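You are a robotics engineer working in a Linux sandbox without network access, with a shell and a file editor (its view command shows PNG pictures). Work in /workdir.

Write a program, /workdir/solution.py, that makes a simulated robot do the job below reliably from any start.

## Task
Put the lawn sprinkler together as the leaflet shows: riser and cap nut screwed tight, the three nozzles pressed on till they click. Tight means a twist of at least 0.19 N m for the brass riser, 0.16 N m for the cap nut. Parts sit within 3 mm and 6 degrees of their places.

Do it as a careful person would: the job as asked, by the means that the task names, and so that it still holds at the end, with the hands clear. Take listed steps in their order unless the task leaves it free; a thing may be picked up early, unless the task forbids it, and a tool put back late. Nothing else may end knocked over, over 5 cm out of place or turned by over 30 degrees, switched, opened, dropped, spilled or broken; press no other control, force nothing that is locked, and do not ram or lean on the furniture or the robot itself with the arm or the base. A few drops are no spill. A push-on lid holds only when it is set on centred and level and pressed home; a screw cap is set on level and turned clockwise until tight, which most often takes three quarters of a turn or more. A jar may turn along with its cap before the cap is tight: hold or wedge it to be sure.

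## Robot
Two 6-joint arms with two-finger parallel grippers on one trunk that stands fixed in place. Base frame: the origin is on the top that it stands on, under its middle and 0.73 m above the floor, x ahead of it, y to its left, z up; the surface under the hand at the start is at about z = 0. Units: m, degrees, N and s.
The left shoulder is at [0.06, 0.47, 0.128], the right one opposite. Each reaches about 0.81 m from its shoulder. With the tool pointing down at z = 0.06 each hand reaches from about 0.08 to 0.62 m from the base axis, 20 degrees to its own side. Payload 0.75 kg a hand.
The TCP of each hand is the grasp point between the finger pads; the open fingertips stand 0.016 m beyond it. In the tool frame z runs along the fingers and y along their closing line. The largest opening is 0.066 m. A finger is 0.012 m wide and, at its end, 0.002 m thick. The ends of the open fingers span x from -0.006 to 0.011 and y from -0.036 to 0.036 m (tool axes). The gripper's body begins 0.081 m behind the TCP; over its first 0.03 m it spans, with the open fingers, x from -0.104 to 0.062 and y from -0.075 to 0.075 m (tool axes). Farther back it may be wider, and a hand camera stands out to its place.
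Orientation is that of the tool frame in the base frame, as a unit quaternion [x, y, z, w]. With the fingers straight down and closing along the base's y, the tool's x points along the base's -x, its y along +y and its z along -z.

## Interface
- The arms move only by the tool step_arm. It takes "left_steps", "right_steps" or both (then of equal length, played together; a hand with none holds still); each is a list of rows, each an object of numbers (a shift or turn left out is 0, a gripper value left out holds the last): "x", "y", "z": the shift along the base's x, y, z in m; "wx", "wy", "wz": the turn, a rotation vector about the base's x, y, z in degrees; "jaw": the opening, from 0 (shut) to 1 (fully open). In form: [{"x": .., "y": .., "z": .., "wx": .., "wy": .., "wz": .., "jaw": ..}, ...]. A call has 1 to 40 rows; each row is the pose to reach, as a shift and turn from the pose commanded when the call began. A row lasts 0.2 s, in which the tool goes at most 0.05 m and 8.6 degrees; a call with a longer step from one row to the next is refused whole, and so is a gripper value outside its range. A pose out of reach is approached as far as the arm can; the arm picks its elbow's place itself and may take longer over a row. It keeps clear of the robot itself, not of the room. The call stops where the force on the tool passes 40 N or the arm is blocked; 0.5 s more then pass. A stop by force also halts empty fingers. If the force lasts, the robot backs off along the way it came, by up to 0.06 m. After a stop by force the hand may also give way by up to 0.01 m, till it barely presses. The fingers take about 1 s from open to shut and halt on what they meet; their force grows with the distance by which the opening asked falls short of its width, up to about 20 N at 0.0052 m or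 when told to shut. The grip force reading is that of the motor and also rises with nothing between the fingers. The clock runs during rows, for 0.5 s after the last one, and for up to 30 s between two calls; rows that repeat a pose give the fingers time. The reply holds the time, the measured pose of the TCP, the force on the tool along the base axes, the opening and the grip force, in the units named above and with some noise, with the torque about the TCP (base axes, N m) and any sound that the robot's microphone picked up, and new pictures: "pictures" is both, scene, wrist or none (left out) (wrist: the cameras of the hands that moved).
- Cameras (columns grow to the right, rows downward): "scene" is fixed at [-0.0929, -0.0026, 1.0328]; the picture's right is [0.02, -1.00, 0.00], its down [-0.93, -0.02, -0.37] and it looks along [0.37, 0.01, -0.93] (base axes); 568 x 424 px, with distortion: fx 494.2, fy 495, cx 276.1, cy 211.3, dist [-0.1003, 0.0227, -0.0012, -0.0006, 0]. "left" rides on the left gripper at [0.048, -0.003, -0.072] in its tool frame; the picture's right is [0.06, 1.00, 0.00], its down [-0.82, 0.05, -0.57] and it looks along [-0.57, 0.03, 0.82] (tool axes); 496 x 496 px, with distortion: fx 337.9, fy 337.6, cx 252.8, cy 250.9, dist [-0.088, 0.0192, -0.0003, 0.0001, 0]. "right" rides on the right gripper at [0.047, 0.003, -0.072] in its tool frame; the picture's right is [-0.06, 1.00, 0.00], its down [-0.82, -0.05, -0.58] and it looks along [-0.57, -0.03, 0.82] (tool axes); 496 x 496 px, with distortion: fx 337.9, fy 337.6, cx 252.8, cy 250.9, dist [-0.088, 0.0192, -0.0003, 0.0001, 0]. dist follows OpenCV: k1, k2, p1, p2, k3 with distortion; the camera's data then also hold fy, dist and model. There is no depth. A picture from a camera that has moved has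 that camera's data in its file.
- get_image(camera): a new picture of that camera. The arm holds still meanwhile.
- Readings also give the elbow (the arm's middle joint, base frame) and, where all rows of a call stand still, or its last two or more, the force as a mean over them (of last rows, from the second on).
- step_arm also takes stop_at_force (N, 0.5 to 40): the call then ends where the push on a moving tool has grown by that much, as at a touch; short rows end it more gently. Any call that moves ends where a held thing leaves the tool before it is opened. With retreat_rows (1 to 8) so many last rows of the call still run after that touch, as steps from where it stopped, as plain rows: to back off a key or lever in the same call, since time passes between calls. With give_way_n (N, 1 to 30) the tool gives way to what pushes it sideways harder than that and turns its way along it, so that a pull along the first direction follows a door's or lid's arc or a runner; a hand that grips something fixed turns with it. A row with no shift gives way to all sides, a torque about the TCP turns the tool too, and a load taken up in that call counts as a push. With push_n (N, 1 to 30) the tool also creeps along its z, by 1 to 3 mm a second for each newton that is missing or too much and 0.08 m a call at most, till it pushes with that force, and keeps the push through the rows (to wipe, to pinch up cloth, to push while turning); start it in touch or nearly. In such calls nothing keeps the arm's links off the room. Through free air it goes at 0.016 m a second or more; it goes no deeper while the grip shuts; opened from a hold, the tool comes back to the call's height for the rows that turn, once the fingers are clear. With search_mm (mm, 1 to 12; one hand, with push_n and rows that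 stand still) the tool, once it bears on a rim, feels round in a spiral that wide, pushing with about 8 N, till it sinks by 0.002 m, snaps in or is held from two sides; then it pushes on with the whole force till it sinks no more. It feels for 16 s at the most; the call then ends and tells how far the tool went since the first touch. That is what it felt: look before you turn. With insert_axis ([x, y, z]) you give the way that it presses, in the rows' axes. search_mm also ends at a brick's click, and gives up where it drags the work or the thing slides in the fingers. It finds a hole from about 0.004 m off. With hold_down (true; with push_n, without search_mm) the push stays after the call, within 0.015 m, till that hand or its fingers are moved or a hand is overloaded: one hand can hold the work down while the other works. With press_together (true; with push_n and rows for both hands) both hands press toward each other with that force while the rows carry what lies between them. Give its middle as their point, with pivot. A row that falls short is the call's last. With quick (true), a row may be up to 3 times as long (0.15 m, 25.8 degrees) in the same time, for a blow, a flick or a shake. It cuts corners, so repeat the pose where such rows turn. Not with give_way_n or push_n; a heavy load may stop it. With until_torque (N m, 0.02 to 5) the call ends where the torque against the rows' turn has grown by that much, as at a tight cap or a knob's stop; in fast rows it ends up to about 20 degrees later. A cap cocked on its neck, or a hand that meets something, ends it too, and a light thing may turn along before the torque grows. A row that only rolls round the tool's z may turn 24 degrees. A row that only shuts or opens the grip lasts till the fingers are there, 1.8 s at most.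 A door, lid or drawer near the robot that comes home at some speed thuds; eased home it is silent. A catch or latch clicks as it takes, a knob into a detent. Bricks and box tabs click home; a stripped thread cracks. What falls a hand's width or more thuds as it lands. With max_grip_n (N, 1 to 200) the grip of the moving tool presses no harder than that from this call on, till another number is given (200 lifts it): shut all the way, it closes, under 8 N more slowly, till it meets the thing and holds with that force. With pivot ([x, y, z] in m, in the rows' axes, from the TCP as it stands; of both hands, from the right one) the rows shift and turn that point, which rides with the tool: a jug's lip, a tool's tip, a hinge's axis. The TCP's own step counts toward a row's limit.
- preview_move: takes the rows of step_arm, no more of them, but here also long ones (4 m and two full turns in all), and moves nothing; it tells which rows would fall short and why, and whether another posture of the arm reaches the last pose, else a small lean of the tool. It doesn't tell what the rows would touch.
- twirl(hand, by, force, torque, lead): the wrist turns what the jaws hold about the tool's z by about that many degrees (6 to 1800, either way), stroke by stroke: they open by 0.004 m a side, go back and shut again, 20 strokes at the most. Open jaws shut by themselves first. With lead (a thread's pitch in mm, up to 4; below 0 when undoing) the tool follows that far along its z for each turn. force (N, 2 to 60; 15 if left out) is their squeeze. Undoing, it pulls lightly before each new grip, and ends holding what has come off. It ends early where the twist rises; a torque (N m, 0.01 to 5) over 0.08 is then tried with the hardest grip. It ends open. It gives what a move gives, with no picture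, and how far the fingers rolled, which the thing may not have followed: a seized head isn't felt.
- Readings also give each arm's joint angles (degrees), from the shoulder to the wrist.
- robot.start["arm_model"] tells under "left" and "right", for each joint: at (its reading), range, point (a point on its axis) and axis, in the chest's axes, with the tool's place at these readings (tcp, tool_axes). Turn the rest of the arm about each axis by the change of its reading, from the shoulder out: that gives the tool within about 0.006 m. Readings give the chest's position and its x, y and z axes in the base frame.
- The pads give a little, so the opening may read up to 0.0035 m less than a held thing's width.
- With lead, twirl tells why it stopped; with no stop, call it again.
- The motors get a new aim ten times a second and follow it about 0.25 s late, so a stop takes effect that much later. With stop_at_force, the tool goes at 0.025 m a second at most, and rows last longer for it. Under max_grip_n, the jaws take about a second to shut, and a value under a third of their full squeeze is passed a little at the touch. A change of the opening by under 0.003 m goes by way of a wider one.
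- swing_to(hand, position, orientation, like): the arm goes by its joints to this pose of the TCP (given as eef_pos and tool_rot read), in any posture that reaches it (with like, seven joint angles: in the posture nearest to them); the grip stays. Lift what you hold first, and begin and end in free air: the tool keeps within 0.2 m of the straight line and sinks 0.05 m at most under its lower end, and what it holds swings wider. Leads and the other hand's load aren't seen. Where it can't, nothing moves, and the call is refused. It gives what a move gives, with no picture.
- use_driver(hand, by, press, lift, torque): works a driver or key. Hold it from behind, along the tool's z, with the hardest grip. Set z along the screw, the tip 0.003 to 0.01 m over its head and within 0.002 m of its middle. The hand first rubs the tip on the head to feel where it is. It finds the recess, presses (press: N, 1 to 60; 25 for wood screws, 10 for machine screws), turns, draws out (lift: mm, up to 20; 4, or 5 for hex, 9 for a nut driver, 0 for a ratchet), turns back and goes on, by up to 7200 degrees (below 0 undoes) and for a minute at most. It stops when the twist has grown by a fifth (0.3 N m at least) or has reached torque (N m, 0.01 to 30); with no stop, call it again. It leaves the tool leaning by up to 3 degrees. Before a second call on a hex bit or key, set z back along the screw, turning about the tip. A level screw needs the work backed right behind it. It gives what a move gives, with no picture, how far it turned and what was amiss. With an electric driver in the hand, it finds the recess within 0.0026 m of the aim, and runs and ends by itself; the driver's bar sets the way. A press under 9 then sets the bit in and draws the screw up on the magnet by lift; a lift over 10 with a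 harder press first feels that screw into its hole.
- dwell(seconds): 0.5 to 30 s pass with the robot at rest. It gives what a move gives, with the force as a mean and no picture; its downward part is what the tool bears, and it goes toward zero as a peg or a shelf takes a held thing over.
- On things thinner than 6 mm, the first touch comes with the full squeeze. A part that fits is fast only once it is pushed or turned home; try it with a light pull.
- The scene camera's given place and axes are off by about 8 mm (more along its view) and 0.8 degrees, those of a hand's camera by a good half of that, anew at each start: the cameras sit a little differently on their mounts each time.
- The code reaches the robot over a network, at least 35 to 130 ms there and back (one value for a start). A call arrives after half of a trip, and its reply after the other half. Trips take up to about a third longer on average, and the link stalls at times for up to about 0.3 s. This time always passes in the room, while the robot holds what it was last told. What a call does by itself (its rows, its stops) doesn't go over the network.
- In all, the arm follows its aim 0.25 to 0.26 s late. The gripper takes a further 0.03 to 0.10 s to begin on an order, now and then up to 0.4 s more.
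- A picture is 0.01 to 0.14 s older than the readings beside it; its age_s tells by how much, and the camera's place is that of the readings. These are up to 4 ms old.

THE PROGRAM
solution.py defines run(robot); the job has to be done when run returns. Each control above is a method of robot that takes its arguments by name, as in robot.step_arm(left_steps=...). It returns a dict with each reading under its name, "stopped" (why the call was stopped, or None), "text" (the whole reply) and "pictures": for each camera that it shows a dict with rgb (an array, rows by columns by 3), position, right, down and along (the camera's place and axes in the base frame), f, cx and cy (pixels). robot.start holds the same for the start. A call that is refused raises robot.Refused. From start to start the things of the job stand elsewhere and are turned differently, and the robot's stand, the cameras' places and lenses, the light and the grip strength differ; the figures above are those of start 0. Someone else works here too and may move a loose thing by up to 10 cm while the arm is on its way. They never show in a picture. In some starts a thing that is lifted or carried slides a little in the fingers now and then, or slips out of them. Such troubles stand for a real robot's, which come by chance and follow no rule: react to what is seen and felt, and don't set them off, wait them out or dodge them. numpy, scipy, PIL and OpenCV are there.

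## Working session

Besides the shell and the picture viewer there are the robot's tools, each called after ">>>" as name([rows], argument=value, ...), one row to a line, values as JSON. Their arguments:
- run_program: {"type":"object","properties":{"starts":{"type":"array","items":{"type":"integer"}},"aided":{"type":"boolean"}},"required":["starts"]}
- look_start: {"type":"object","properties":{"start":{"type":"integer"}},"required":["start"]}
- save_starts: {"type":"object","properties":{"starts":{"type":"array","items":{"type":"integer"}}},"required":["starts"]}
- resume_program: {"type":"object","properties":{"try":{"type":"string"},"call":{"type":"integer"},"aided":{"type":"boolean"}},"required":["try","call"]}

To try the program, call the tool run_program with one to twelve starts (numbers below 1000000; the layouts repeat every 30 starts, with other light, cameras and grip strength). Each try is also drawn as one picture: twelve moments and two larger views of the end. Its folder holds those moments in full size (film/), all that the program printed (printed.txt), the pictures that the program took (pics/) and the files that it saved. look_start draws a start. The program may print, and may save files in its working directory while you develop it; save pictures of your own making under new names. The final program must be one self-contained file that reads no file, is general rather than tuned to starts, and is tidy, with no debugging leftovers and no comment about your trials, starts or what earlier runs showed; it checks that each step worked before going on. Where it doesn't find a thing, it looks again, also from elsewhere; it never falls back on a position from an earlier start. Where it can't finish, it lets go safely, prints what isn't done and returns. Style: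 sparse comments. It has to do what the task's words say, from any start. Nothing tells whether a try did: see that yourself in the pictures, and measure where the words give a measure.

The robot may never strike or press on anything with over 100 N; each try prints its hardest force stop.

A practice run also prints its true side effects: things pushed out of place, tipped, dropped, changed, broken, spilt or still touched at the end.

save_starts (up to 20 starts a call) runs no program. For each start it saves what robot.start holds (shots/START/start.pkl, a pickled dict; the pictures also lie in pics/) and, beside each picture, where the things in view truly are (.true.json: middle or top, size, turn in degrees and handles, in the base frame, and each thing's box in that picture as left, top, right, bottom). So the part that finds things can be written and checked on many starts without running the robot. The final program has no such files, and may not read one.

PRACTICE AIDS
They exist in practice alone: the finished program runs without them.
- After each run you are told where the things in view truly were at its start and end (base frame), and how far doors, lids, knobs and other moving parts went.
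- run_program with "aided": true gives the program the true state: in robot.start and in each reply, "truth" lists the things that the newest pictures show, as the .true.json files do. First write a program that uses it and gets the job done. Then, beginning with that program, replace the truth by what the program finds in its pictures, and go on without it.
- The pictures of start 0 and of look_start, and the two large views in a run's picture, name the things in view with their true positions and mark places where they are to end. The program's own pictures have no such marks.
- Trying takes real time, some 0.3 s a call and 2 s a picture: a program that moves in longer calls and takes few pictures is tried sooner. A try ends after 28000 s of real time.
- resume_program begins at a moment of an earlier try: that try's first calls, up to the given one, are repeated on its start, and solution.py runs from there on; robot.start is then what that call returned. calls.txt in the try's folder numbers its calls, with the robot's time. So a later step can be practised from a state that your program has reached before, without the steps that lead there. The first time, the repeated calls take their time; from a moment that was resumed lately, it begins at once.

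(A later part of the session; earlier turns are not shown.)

View /workdir/view/m0.png

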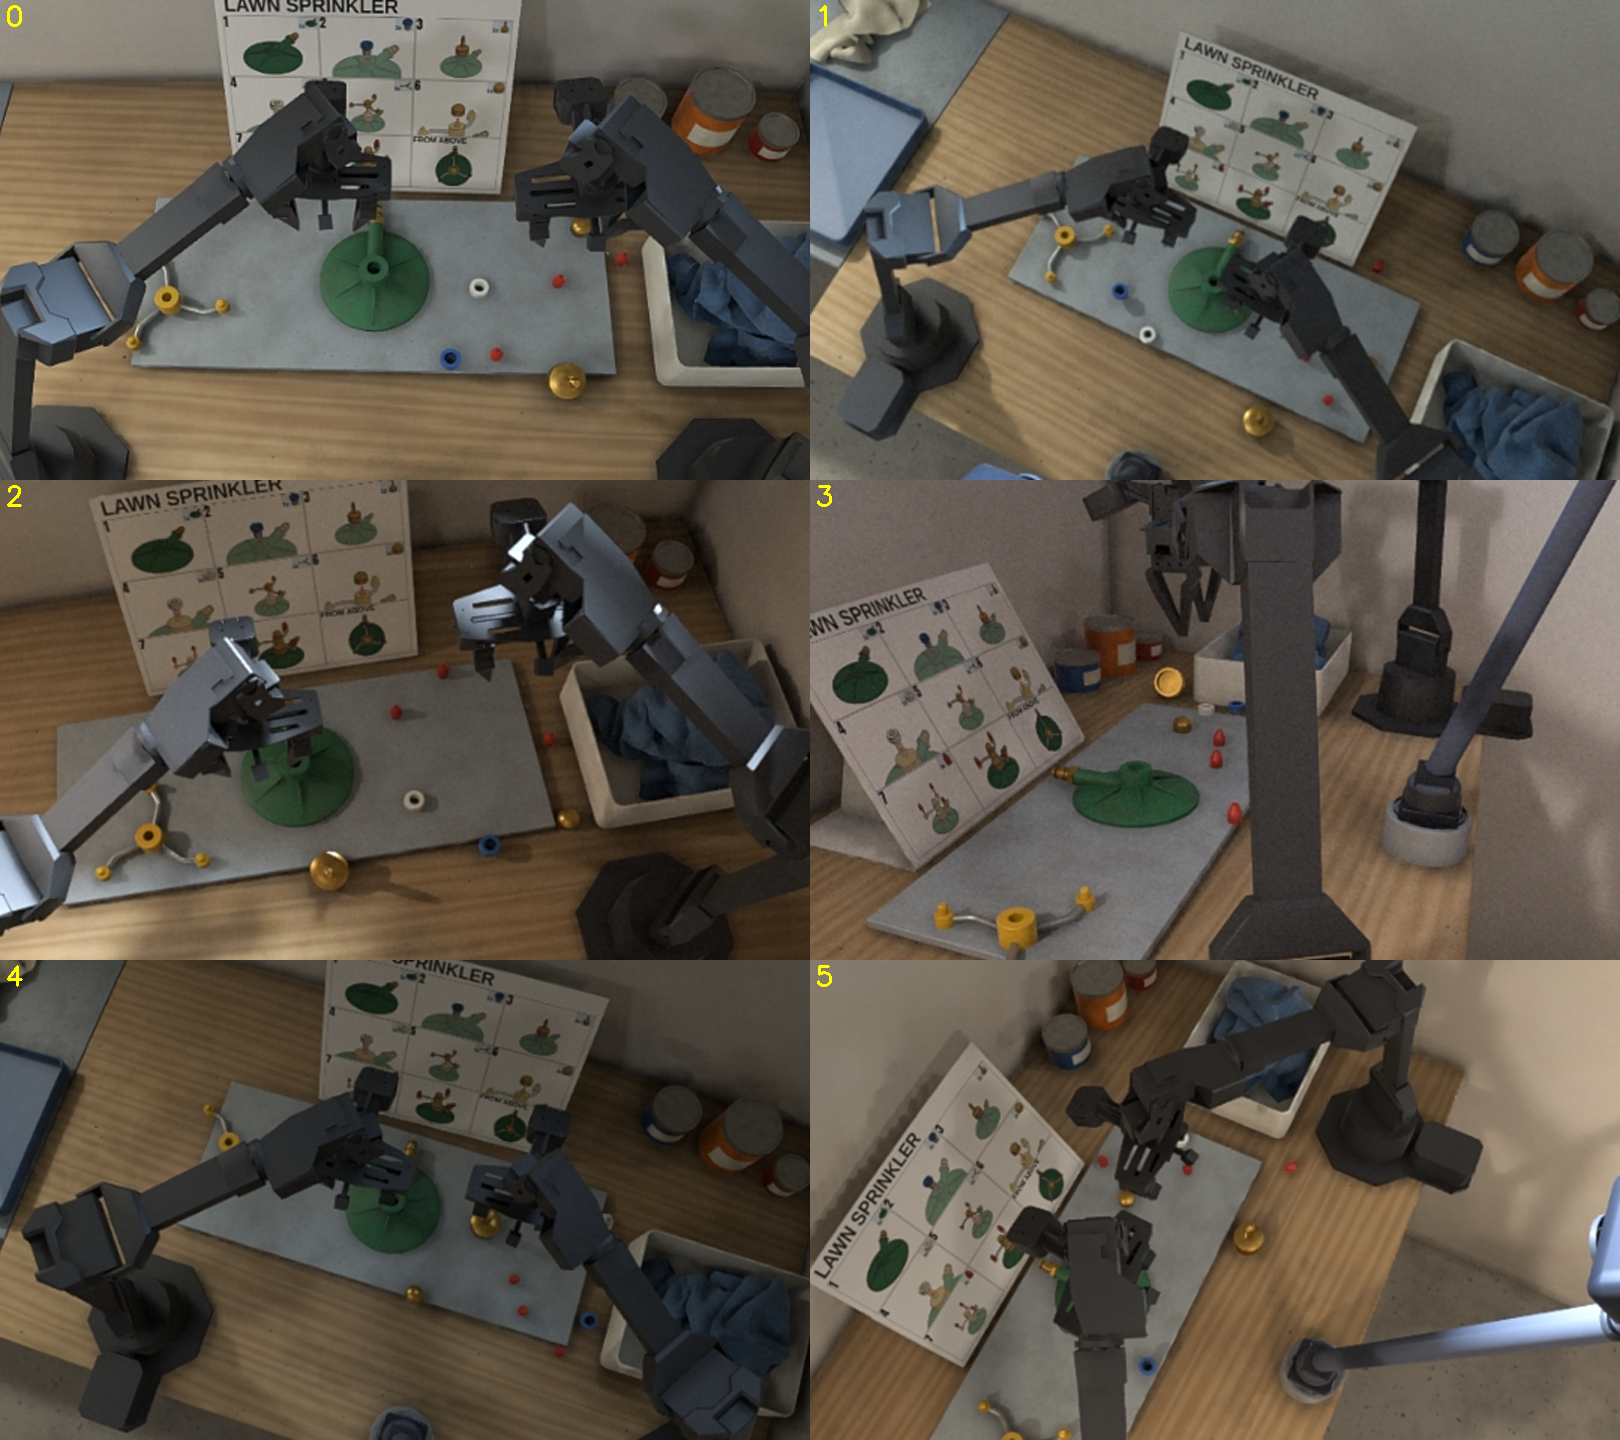

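View /workdir/view/m1.png

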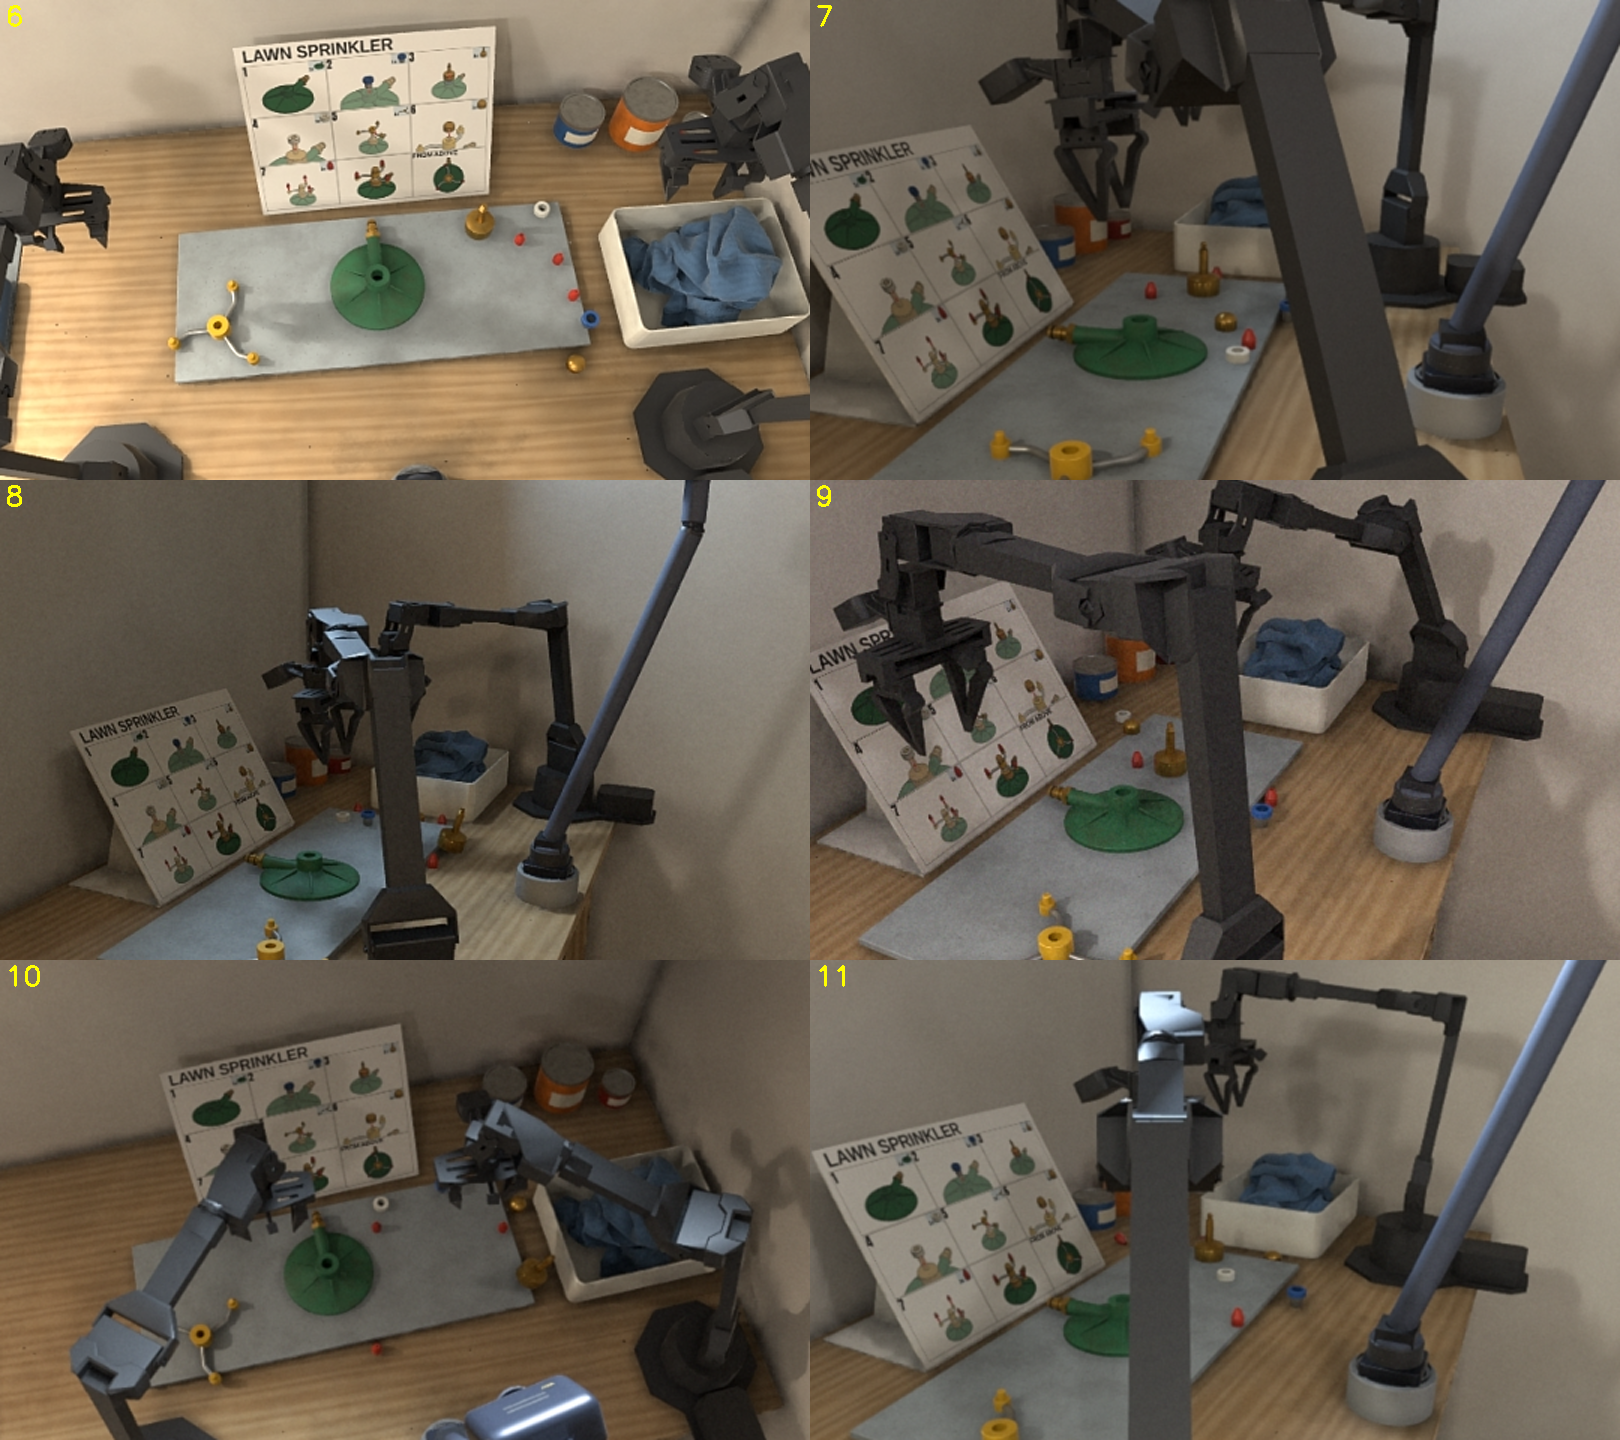

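View /workdir/view/m2.png

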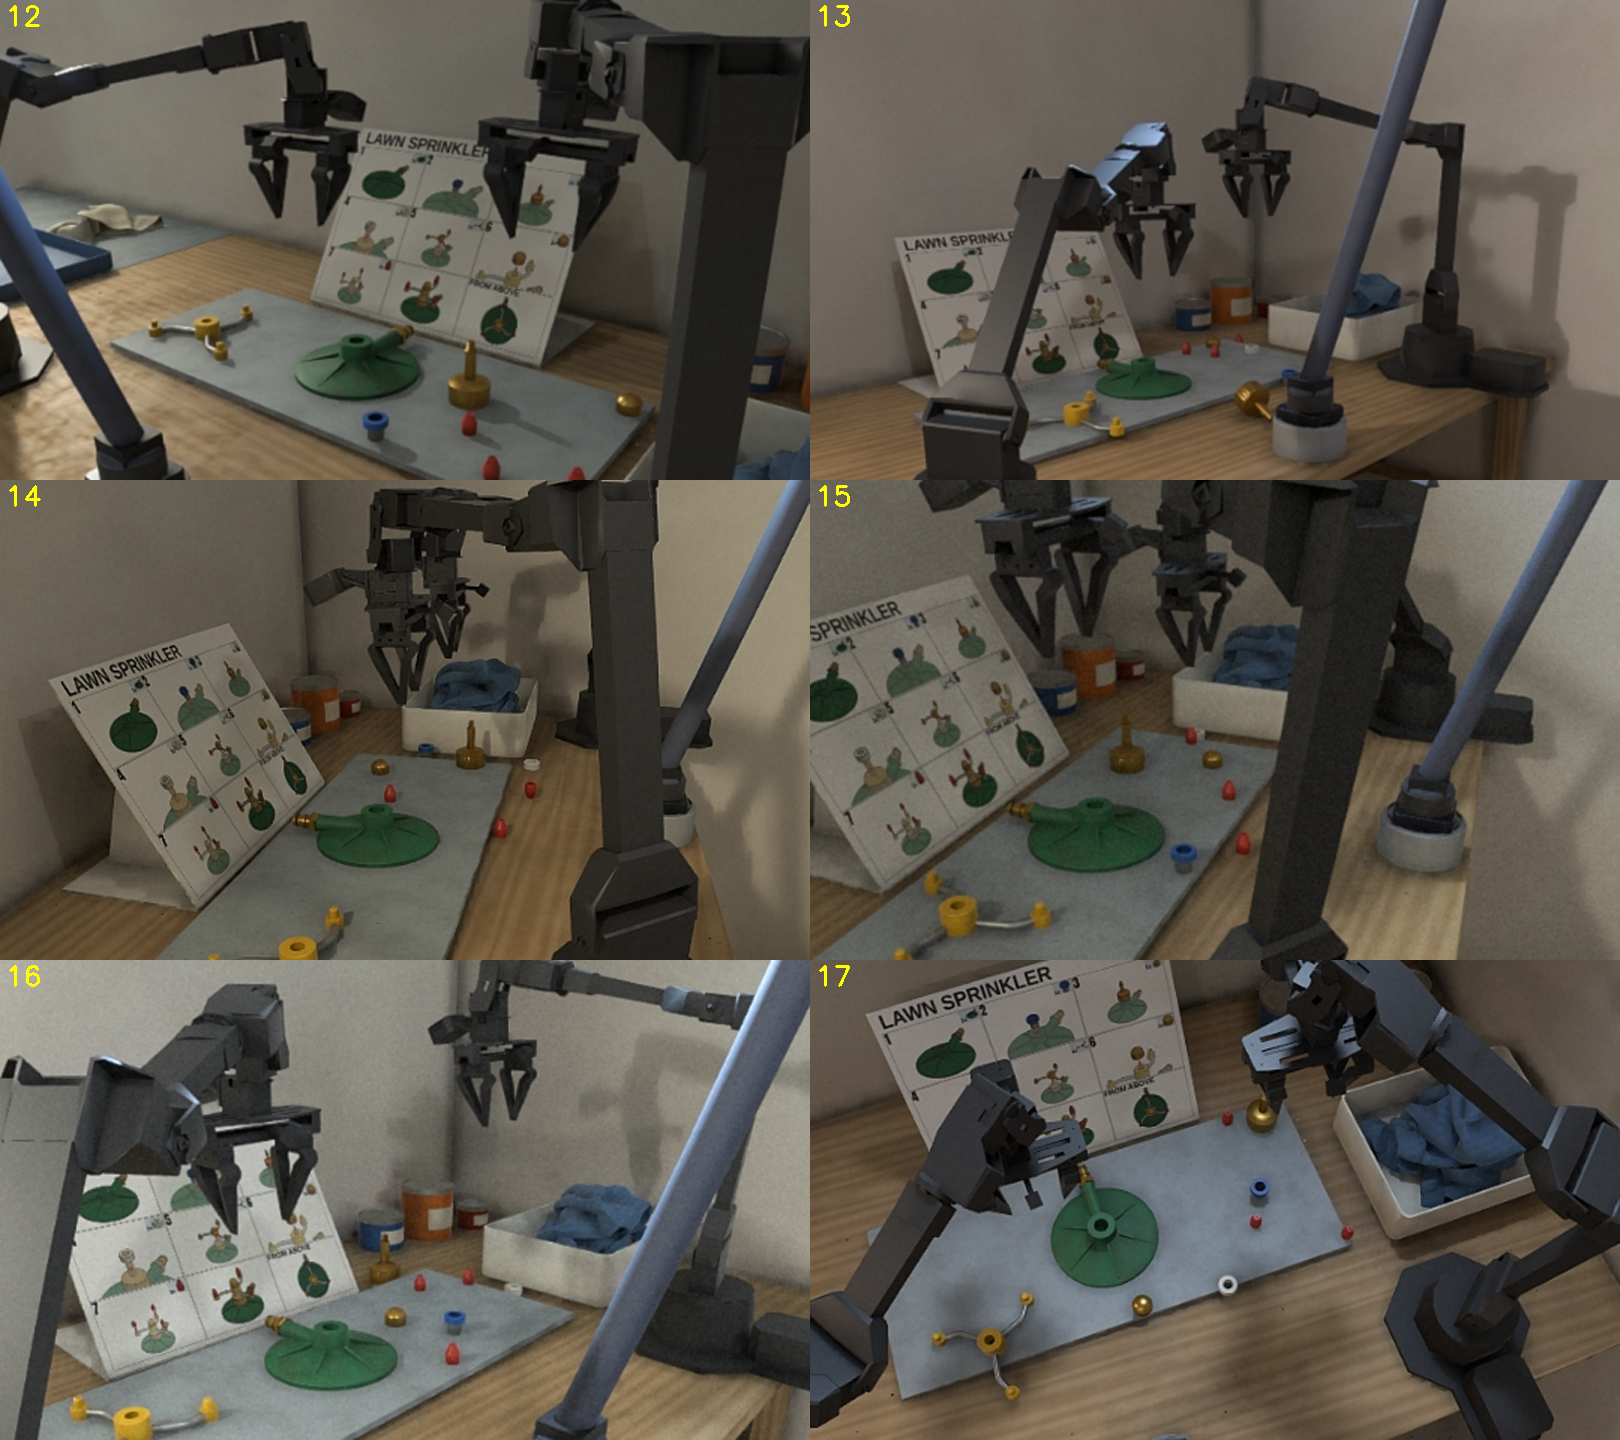

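```bash
cd /workdir; python3 - <<'E'
import pickle, numpy as np, json
np.set_printoptions(precision=3,suppress=True)
for s in range(30):
    d=pickle.load(open(f'shots/{s}/start.pkl','rb'))
    p=d['pictures']['scene']; r=d['pictures']['right']
    t=json.load(open(f'/workdir/shots/{s}/pics/000_scene.true.json'))['things']
    o={x['name']:x['centre'][:2] for x in t if x['name'] in ('grey work board','leaflet','washing basket')}
    oth=[x['name'] for x in t if x['name'] not in ('grit screen','bearing bush','three-arm rotor','brass riser','cap nut','arm nozzle','sprinkler foot','grey work board','leaflet','washing basket','blue t-shirt')]
    print(s,p['position'],p['along'],p['f'],p['rgb'].shape[:2],r['f'],r['rgb'].shape[:2],list(o.values()),oth, d['arm_model']['left']['point'][0])
E
```

```text
0 [-0.093 -0.003  1.033] [ 0.369  0.007 -0.93 ] 494.2 (424, 568) 337.9 (496, 496) [[0.365, 0.03], [0.621, 0.044], [0.325, -0.53]] [] [0.06, 0.47, -0.048]
1 [-0.088 -0.149  1.333] [ 0.276  0.133 -0.952] 522.9 (424, 568) 337.9 (496, 496) [[0.365, 0.03], [0.615, 0.03]] [] [0.06, 0.47, -0.048]
2 [-0.08  -0.066  1.   ] [ 0.371 -0.063 -0.927] 498.3 (424, 568) 337.9 (496, 496) [[0.365, -0.02], [0.633, -0.019], [0.325, -0.58]] [] [0.06, 0.47, -0.048]
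3 [-0.002  0.86   0.455] [ 0.322 -0.849 -0.418] 522.9 (424, 568) 337.9 (496, 496) [[0.365, 0.03], [0.625, 0.063], [0.325, -0.53]] [] [0.06, 0.47, -0.048]
4 [0.08  0.035 1.082] [ 0.153  0.05  -0.987] 428.8 (424, 568) 337.9 (496, 496) [[0.365, 0.13], [0.625, 0.113], [0.325, -0.43]] ['grease tin'] [0.06, 0.47, -0.048]
5 [0.087 0.259 1.024] [ 0.139 -0.286 -0.948] 422.5 (424, 568) 337.9 (496, 496) [[0.365, 0.03], [0.615, 0.03]] [] [0.06, 0.47, -0.048]
6 [-0.106  0.057  1.031] [ 0.375 -0.039 -0.926] 429.9 (424, 568) 337.9 (496, 496) [[0.325, -0.53]] ['blue tray'] [0.06, 0.47, -0.048]
7 [0.076 0.775 0.363] [ 0.22  -0.924 -0.312] 522.9 (424, 568) 337.9 (496, 496) [[0.365, -0.07], [0.629, -0.053], [0.325, -0.63]] ['grease tin'] [0.06, 0.47, -0.048]
8 [-0.204  1.178  0.542] [ 0.374 -0.873 -0.312] 522.9 (424, 568) 337.9 (496, 496) [[0.365, 0.13], [0.629, 0.09], [0.325, -0.43]] ['grease tin'] [0.06, 0.47, -0.048]
9 [-0.119  0.924  0.553] [ 0.363 -0.792 -0.491] 522.9 (424, 568) 337.9 (496, 496) [[0.365, 0.13], [0.63, 0.135]] [] [0.06, 0.47, -0.048]
10 [-0.207  0.143  1.309] [ 0.386 -0.088 -0.918] 522.9 (424, 568) 337.9 (496, 496) [[0.365, 0.13], [0.626, 0.131], [0.325, -0.43]] ['grease tin'] [0.06, 0.47, -0.048]
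11 [-0.11   0.798  0.462] [ 0.385 -0.841 -0.381] 508.4 (424, 568) 337.9 (496, 496) [[0.365, -0.02], [0.325, -0.58], [0.626, -0.034]] ['hand cleaner tin', 'grease tin'] [0.06, 0.47, -0.048]
12 [-0.344 -0.551  0.46 ] [ 0.744  0.553 -0.375] 514.6 (424, 568) 337.9 (496, 496) [[0.365, 0.03], [0.63, 0.06], [0.325, -0.53]] ['grease tin'] [0.06, 0.47, -0.048]
13 [-0.617  0.816  0.395] [ 0.697 -0.687 -0.207] 522.9 (424, 568) 337.9 (496, 496) [[0.365, -0.02], [0.623, 0.05]] [] [0.06, 0.47, -0.048]
14 [0.117 0.945 0.42 ] [ 0.243 -0.899 -0.366] 471.1 (424, 568) 337.9 (496, 496) [[0.365, 0.13], [0.615, 0.13], [0.325, -0.43]] ['grease tin'] [0.06, 0.47, -0.048]
15 [-0.043  0.862  0.461] [ 0.326 -0.842 -0.43 ] 522.9 (424, 568) 337.9 (496, 496) [[0.365, 0.13], [0.628, 0.106]] [] [0.06, 0.47, -0.048]
16 [-0.254  0.519  0.421] [ 0.636 -0.692 -0.34 ] 513.7 (424, 568) 337.9 (496, 496) [[0.365, -0.07], [0.619, -0.07], [0.325, -0.63]] ['grease tin', 'hand cleaner tin'] [0.06, 0.47, -0.048]
17 [-0.083 -0.015  0.98 ] [ 0.329 -0.116 -0.937] 462.6 (424, 568) 337.9 (496, 496) [[0.365, -0.02], [0.615, -0.02], [0.325, -0.58]] [] [0.06, 0.47, -0.048]
18 [-0.33   0.649  0.411] [ 0.595 -0.757 -0.271] 522.9 (424, 568) 337.9 (496, 496) [[0.365, -0.07], [0.622, -0.086]] [] [0.06, 0.47, -0.048]
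19 [-0.3   -0.504  0.474] [ 0.722  0.588 -0.365] 522.9 (424, 568) 337.9 (496, 496) [[0.365, 0.08], [0.615, 0.08], [0.325, -0.48]] [] [0.06, 0.47, -0.048]
20 [-0.348  0.672  0.415] [ 0.65  -0.715 -0.258] 494.6 (424, 568) 337.9 (496, 496) [[0.365, 0.13], [0.618, 0.135], [0.325, -0.43]] ['grease tin'] [0.06, 0.47, -0.048]
21 [0.025 0.81  0.407] [ 0.284 -0.889 -0.36 ] 522.9 (424, 568) 337.9 (496, 496) [[0.365, 0.03], [0.615, 0.03], [0.325, -0.53]] [] [0.06, 0.47, -0.048]
22 [-0.122  0.814  0.488] [ 0.379 -0.817 -0.435] 510.3 (424, 568) 337.9 (496, 496) [[0.365, 0.03], [0.622, 0.021], [0.325, -0.53]] ['grease tin'] [0.06, 0.47, -0.048]
23 [-0.38   0.595  0.343] [ 0.696 -0.677 -0.241] 522.9 (424, 568) 337.9 (496, 496) [[0.365, 0.03], [0.627, 0.062], [0.325, -0.53]] [] [0.06, 0.47, -0.048]
24 [-0.031 -0.064  1.089] [ 0.264  0.057 -0.963] 467.4 (424, 568) 337.9 (496, 496) [[0.325, -0.58]] ['blue tray'] [0.06, 0.47, -0.048]
25 [-0.342  0.666  0.358] [ 0.663 -0.712 -0.232] 522.9 (424, 568) 337.9 (496, 496) [[0.365, 0.03], [0.615, 0.03], [0.325, -0.53]] [] [0.06, 0.47, -0.048]
26 [-0.097  0.819  0.43 ] [ 0.397 -0.849 -0.347] 511.5 (424, 568) 337.9 (496, 496) [[0.365, 0.03], [0.325, -0.53], [0.623, 0.009]] ['grease tin'] [0.06, 0.47, -0.048]
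27 [-0.289  0.621  0.488] [ 0.65  -0.673 -0.352] 522.9 (424, 568) 337.9 (496, 496) [[0.365, 0.03], [0.626, 0.053], [0.325, -0.53]] [] [0.06, 0.47, -0.048]
28 [0.097 0.181 1.004] [ 0.205 -0.218 -0.954] 358.8 (424, 568) 337.9 (496, 496) [[0.365, 0.03], [0.621, 0.037], [0.325, -0.53]] [] [0.06, 0.47, -0.048]
29 [-0.256  0.631  0.43 ] [ 0.61  -0.724 -0.322] 522.9 (424, 568) 337.9 (496, 496) [[0.365, 0.03], [0.625, 0.034], [0.325, -0.53]] ['grease tin'] [0.06, 0.47, -0.048]
```

```bash
cd /workdir; cat > tools/base.py <<'E'
import numpy as np, cv2, pickle, time, os, sys
from scipy.spatial.transform import Rotation as Rot
np.set_printoptions(precision=4, suppress=True, linewidth=160)
DOWN = np.diag([-1.0, 1.0, -1.0])
def rz(a): return Rot.from_euler('z', a, degrees=True).as_matrix()
def ry(a): return Rot.from_euler('y', a, degrees=True).as_matrix()
def rx(a): return Rot.from_euler('x', a, degrees=True).as_matrix()
class Bot:
    def __init__(s, robot):
        s.r = robot; s.last = robot.start; s.log = [('start', None, robot.start)]
    def call(s, name, **kw):
        rep = getattr(s.r, name)(**kw)
        s.log.append((name, kw, rep))
        if 'left_eef_pos' in rep: s.last = rep
        return rep
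    def pose(s, h):
        return np.array(s.last[h+'_eef_pos']), Rot.from_quat(s.last[h+'_tool_rot']).as_matrix()
    def rows(s, d, w, jaw=None, v=0.04, a=7.5, hold=0):
        n = int(max(1, np.ceil(np.linalg.norm(d)/v), np.ceil(np.linalg.norm(w)/a)))
        out = []
        for i in list(range(1, n+1))+[n]*hold:
            r = dict(zip(('x','y','z','wx','wy','wz'), map(float, np.r_[d, w]*i/n)))
            if jaw is not None: r['jaw'] = jaw
            out.append(r)
        return out
    def rel(s, h, d, w=(0,0,0), jaw=None, v=0.04, hold=0, **kw):
        return s.call('step_arm', **{h+'_steps': s.rows(np.array(d,float), np.array(w,float), jaw, v, hold=hold)}, **kw)
    def goto(s, h, p, R, jaw=None, it=1, **kw):
        for _ in range(it):
            p0, R0 = s.pose(h)
            rep = s.rel(h, np.array(p)-p0, Rot.from_matrix(R@R0.T).as_rotvec(degrees=True), jaw, **kw)
        return rep
    def pic(s, c):
        return s.call('get_image', camera=c)
    def save(s):
        pickle.dump(s.log, open('log.pkl','wb'))
def truth(rep, name):
    t = rep['truth']
    t = t['things'] if isinstance(t, dict) else t
    return [x for x in t if x['name']==name]
E
cat > exp1.py <<'E'
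def run(robot):
    b = Bot(robot)
    print(os.getcwd(), sys.version, os.cpu_count(), dir(robot))
    print(robot.start['truth'])
    try:
        r=b.goto('right', [0.30,-0.30,0.28], DOWN); print(r['text'])
        for y,z in ((0.15,0.30),(0.045,0.30),(-0.06,0.30),(-0.06,0.2),(0.045,0.2),(0.15,0.2),(0.15,0.12),(0.045,0.12),(-0.06,0.12)):
            x = 0.47+(z-0.12)*0.45
            r=b.goto('left', [x,y,z], ry(-22)@DOWN); print(r['stopped'], b.pose('left')[0])
            r=b.pic('left')
        print(r['text']); print(r.keys())
        b.goto('left', [0.35,0.2,0.2], DOWN)
    finally:
        b.save()
E
cat tools/base.py exp1.py > solution.py
```

```text
(no output)
```

>>> run_program(starts=[0], aided=true)

```text
start 0: the program ran to its end; ended at 14 s after 20 calls; force stops 0; side effects: none; picture: runs/004_start0/film.png
truly, at the start (base frame, m): grit screen middle [0.236, -0.08, 0.026], turned 121.0 degrees; bearing bush middle [0.352, -0.125, 0.018], turned 152.0 degrees; three-arm rotor middle [0.32, 0.347, 0.024], turned 44.0 degrees; brass riser middle [0.203, -0.244, 0.046], turned -98.0 degrees; cap nut middle [0.457, -0.284, 0.023], turned 177.0 degrees; arm nozzle middle [0.365, -0.244, 0.024], turned 70.0 degrees; arm nozzle middle [0.409, -0.347, 0.012], turned -146.0 degrees; arm nozzle middle [0.249, -0.147, 0.024], turned -169.0 degrees; sprinkler foot middle [0.384, 0.03, 0.034], turned -90.0 degrees; grey work board middle [0.365, 0.03, 0.006], turned -90.0 degrees; leaflet middle [0.621, 0.044, 0.133], turned -91.0 degrees; washing basket middle [0.325, -0.53, 0.043], turned -90.0 degrees; blue t-shirt middle [0.333, -0.553, 0.048], its own corners (two of the hem, then the upper outer ends) [[0.427, -0.544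, 0.008], [0.323, -0.572, 0.006], [0.414, -0.424, 0.016], [0.402, -0.612, 0.005]], the middle of its top edge [0.223, -0.52, 0.009], 12% lying open
truly, at the end (base frame, m): grit screen middle [0.236, -0.08, 0.026], turned 121.0 degrees; bearing bush middle [0.352, -0.125, 0.018], turned 152.0 degrees; three-arm rotor middle [0.32, 0.347, 0.024], turned 44.0 degrees; brass riser middle [0.203, -0.244, 0.046], turned -98.0 degrees; cap nut middle [0.457, -0.284, 0.023], turned 177.0 degrees; arm nozzle middle [0.365, -0.244, 0.024], turned 70.0 degrees; arm nozzle middle [0.409, -0.347, 0.012], turned -146.0 degrees; arm nozzle middle [0.249, -0.147, 0.024], turned -169.0 degrees; sprinkler foot middle [0.384, 0.03, 0.034], turned -90.0 degrees; grey work board middle [0.365, 0.03, 0.006], turned -90.0 degrees; leaflet middle [0.621, 0.044, 0.133], turned -91.0 degrees; washing basket middle [0.325, -0.53, 0.043], turned -90.0 degrees; blue t-shirt middle [0.333, -0.553, 0.048], its own corners (two of the hem, then the upper outer ends) [[0.427, -0.544, 0.008], [0.323, -0.572, 0.006], [0.414, -0.424, 0.016], [0.402, -0.612, 0.005]], the middle of its top edge [0.223, -0.52, 0.009], 12% lying open; grease tin middle [0.67, -0.39, 0.031], turned -90.0 degrees
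 'yaw': 177.0, 'tilt': 0, 'foot_top_z': [0.012, 0.035]}, {'name': 'arm nozzle', 'centre': [0.365, -0.244, 0.024], 'size': [0.018, 0.018, 0.024], 'yaw': 70.0, 'tilt': 0, 'foot_top_z': [0.012, 0.036]}, {'name': 'arm nozzle', 'centre': [0.409, -0.347, 0.012], 'size': [0.018, 0.018, 0.024], 'yaw': -146.0, 'tilt': 0, 'foot_top_z': [0.0, 0.024]}, {'name': 'arm nozzle', 'centre': [0.249, -0.147, 0.024], 'size': [0.018, 0.018, 0.024], 'yaw': -169.0, 'tilt': 0, 'foot_top_z': [0.012, 0.036]}, {'name': 'sprinkler foot', 'centre': [0.384, 0.03, 0.034], 'size': [0.164, 0.202, 0.044], 'yaw': -90.0, 'tilt': 0, 'foot_top_z': [0.012, 0.056]}, {'name': 'grey work board', 'centre': [0.365, 0.03, 0.006], 'size': [0.7, 0.28, 0.012], 'yaw': -90.0, 'tilt': 0, 'foot_top_z': [0.0, 0.012]}, {'name': 'leaflet', 'centre': [0.621, 0.044, 0.133], 'size': [0.42, 0.193, 0.265], 'yaw': -91.0, 'tilt': 0, 'foot_top_z': [0.0, 0.265]}, {'name': 'washing basket', 'centre': [0.325, -0.53, 0.043], 'size': [0.3, 0.23, 0.085], 'yaw': -90.0, 'tilt': 0, 'foot_top_z': [0.0, 0.085]}, {'name': 'blue t-shirt', 'centre': [0.333, -0.553, 0.048], 'corners': [[0.249, -0.452, 0.006], [0.27, -0.628, 0.065], [0.424, -0.624, 0.007], [0.398, -0.405, 0.011]], 'top_z': 0.148, 'own_corners': [[0.427, -0.544, 0.008], [0.323, -0.572, 0.006], [0.414, -0.424, 0.016], [0.402, -0.612, 0.005]], 'lies_open': 0.12, 'neck': [0.223, -0.52, 0.009]}]
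time_s: 1.2
left_eef_pos: [0.3436, 0.0788, 0.2263]
left_tool_rot: [0.003, 1.0, 0.007, -0.005]
left_ft_force: [-6.1, 7.3, -5.6]
left_ft_torque: [-0.14, -0.25, 0.01]
left_grip_width: 0.066
left_grip_force: 0.1
left_joint angles: [54.1, 27.9, 0.0, 50.4, 0.0, 102.7, 53.8]
left_elbow: [0.1729, 0.3141, 0.365]
right_eef_pos: [0.3021, -0.2974, 0.2806]
right_tool_rot: [0.0, 1.0, -0.001, -0.003]
right_ft_force: [6.0, 4.9, 5.4]
right_ft_torque: [-0.04, 0.22, 0.0]
right_grip_width: 0.066
right_grip_force: 0.0
right_joint angles: [35.4, -10.8, 0.0, 91.9, 0.1, 99.3, 35.3]
right_elbow: [0.0621, -0.4689, 0.4339]
right joints allow a turn about the tool's z of: [140.0, -210.0]
chest position: [-0.0001, -0.0001, 0.1281]
chest axes: [[1.0, 0.0, 0.0], [0.0, 1.0, 0.0], [0.0, 0.0, 1.0]]
None [0.4688 0.1217 0.2712]
None [0.4697 0.1214 0.2687]
None [0.4694 0.1205 0.2691]
None [0.4716 0.1162 0.2576]
None [0.4828 0.0862 0.2417]
None [0.5073 0.1523 0.1824]
None [0.4673 0.1485 0.1239]
None [0.4689 0.046  0.129 ]
None [ 0.4699 -0.004   0.1264]
taken
dict_keys(['stopped', 'text', 'taken', 'truth', 'pictures'])
```

```bash
cd /workdir; ls runs/004_start0 runs/004_start0/pics runs/004_start0/film; head -c 1200 runs/004_start0/printed.txt; cat runs/004_start0/calls.txt | cut -c1-200 | head -8; python3 - <<'E'
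import cv2,glob,numpy as np
fs=sorted(glob.glob('runs/004_start0/pics/*left.png'))
print(fs)
ims=[cv2.rotate(cv2.imread(f),cv2.ROTATE_180) for f in fs[-9:]]
cv2.imwrite('view/a.png',np.vstack([np.hstack(ims[i:i+3]) for i in (0,3,6)]))
E
```

```text
runs/004_start0:
calls.txt
film
film.png
log.pkl
pics
printed.txt
solution.py

runs/004_start0/film:
00_0s.png
01_0s.png
02_5s.png
03_5s.png
04_5s.png
05_5s.png
06_11s.png
07_11s.png
08_11s.png
09_11s.png
10_14s.png
11_14s.png

runs/004_start0/pics:
000_left.json
000_left.png
000_right.json
000_right.png
000_scene.json
000_scene.png
003_left.json
003_left.png
005_left.json
005_left.png
007_left.json
007_left.png
010_left.json
010_left.png
012_left.json
012_left.png
014_left.json
014_left.png
016_left.json
016_left.png
018_left.json
018_left.png
021_left.json
021_left.png
/workdir/runs/004_start0 3.13.15 (main, Aug  5 2026, 12:25:43) [GCC 15.3.0] 2 ['Refused', '__class__', '__delattr__', '__dict__', '__dir__', '__doc__', '__eq__', '__firstlineno__', '__format__', '__ge__', '__getattr__', '__getattribute__', '__getstate__', '__gt__', '__hash__', '__init__', '__init_subclass__', '__le__', '__lt__', '__module__', '__ne__', '__new__', '__reduce__', '__reduce_ex__', '__repr__', '__setattr__', '__sizeof__', '__static_attributes__', '__str__', '__subclasshook__', '__weakref__', '_answer', '_n', 'start']
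[{'name': 'grit screen', 'centre': [0.236, -0.08, 0.026], 'size': [0.029, 0.028, 0.027], 'yaw': 121.0, 'tilt': 0, 'foot_top_z': [0.012, 0.039]}, {'name': 'bearing bush', 'centre': [0.352, -0.125, 0.018], 'size': [0.028, 0.027, 0.012], 'yaw': 152.0, 'tilt': 0, 'foot_top_z': [0.012, 0.024]}, {'name': 'three-arm rotor', 'centre': [0.32, 0.347, 0.024], 'size': [0.154, 0.151, 0.025], 'yaw': 44.0, 'tilt': 0, 'foot_top_z': [0.012, 0.037]}, {'name': 'brass riser', 'centre': [0.203, -0.244, 0.046], 'size': [0.051, 0.051, 0.079], 'yaw': -98.0, 'tilt': 20, 'foot_top_z': [-0.001, 0.093]}, {'name': 'cap nut', 'centre': [0.457, -0.284, 0.023], 'size': [0.03, 0.03, 0.022]1 1.2 s step_arm
2 2.6 s step_arm
3 2.6 s get_image
4 3.6 s step_arm
5 3.7 s get_image
6 4.5 s step_arm
7 4.5 s get_image
8 5.3 s step_arm
['runs/004_start0/pics/000_left.png', 'runs/004_start0/pics/003_left.png', 'runs/004_start0/pics/005_left.png', 'runs/004_start0/pics/007_left.png', 'runs/004_start0/pics/010_left.png', 'runs/004_start0/pics/012_left.png', 'runs/004_start0/pics/014_left.png', 'runs/004_start0/pics/016_left.png', 'runs/004_start0/pics/018_left.png', 'runs/004_start0/pics/021_left.png']
```

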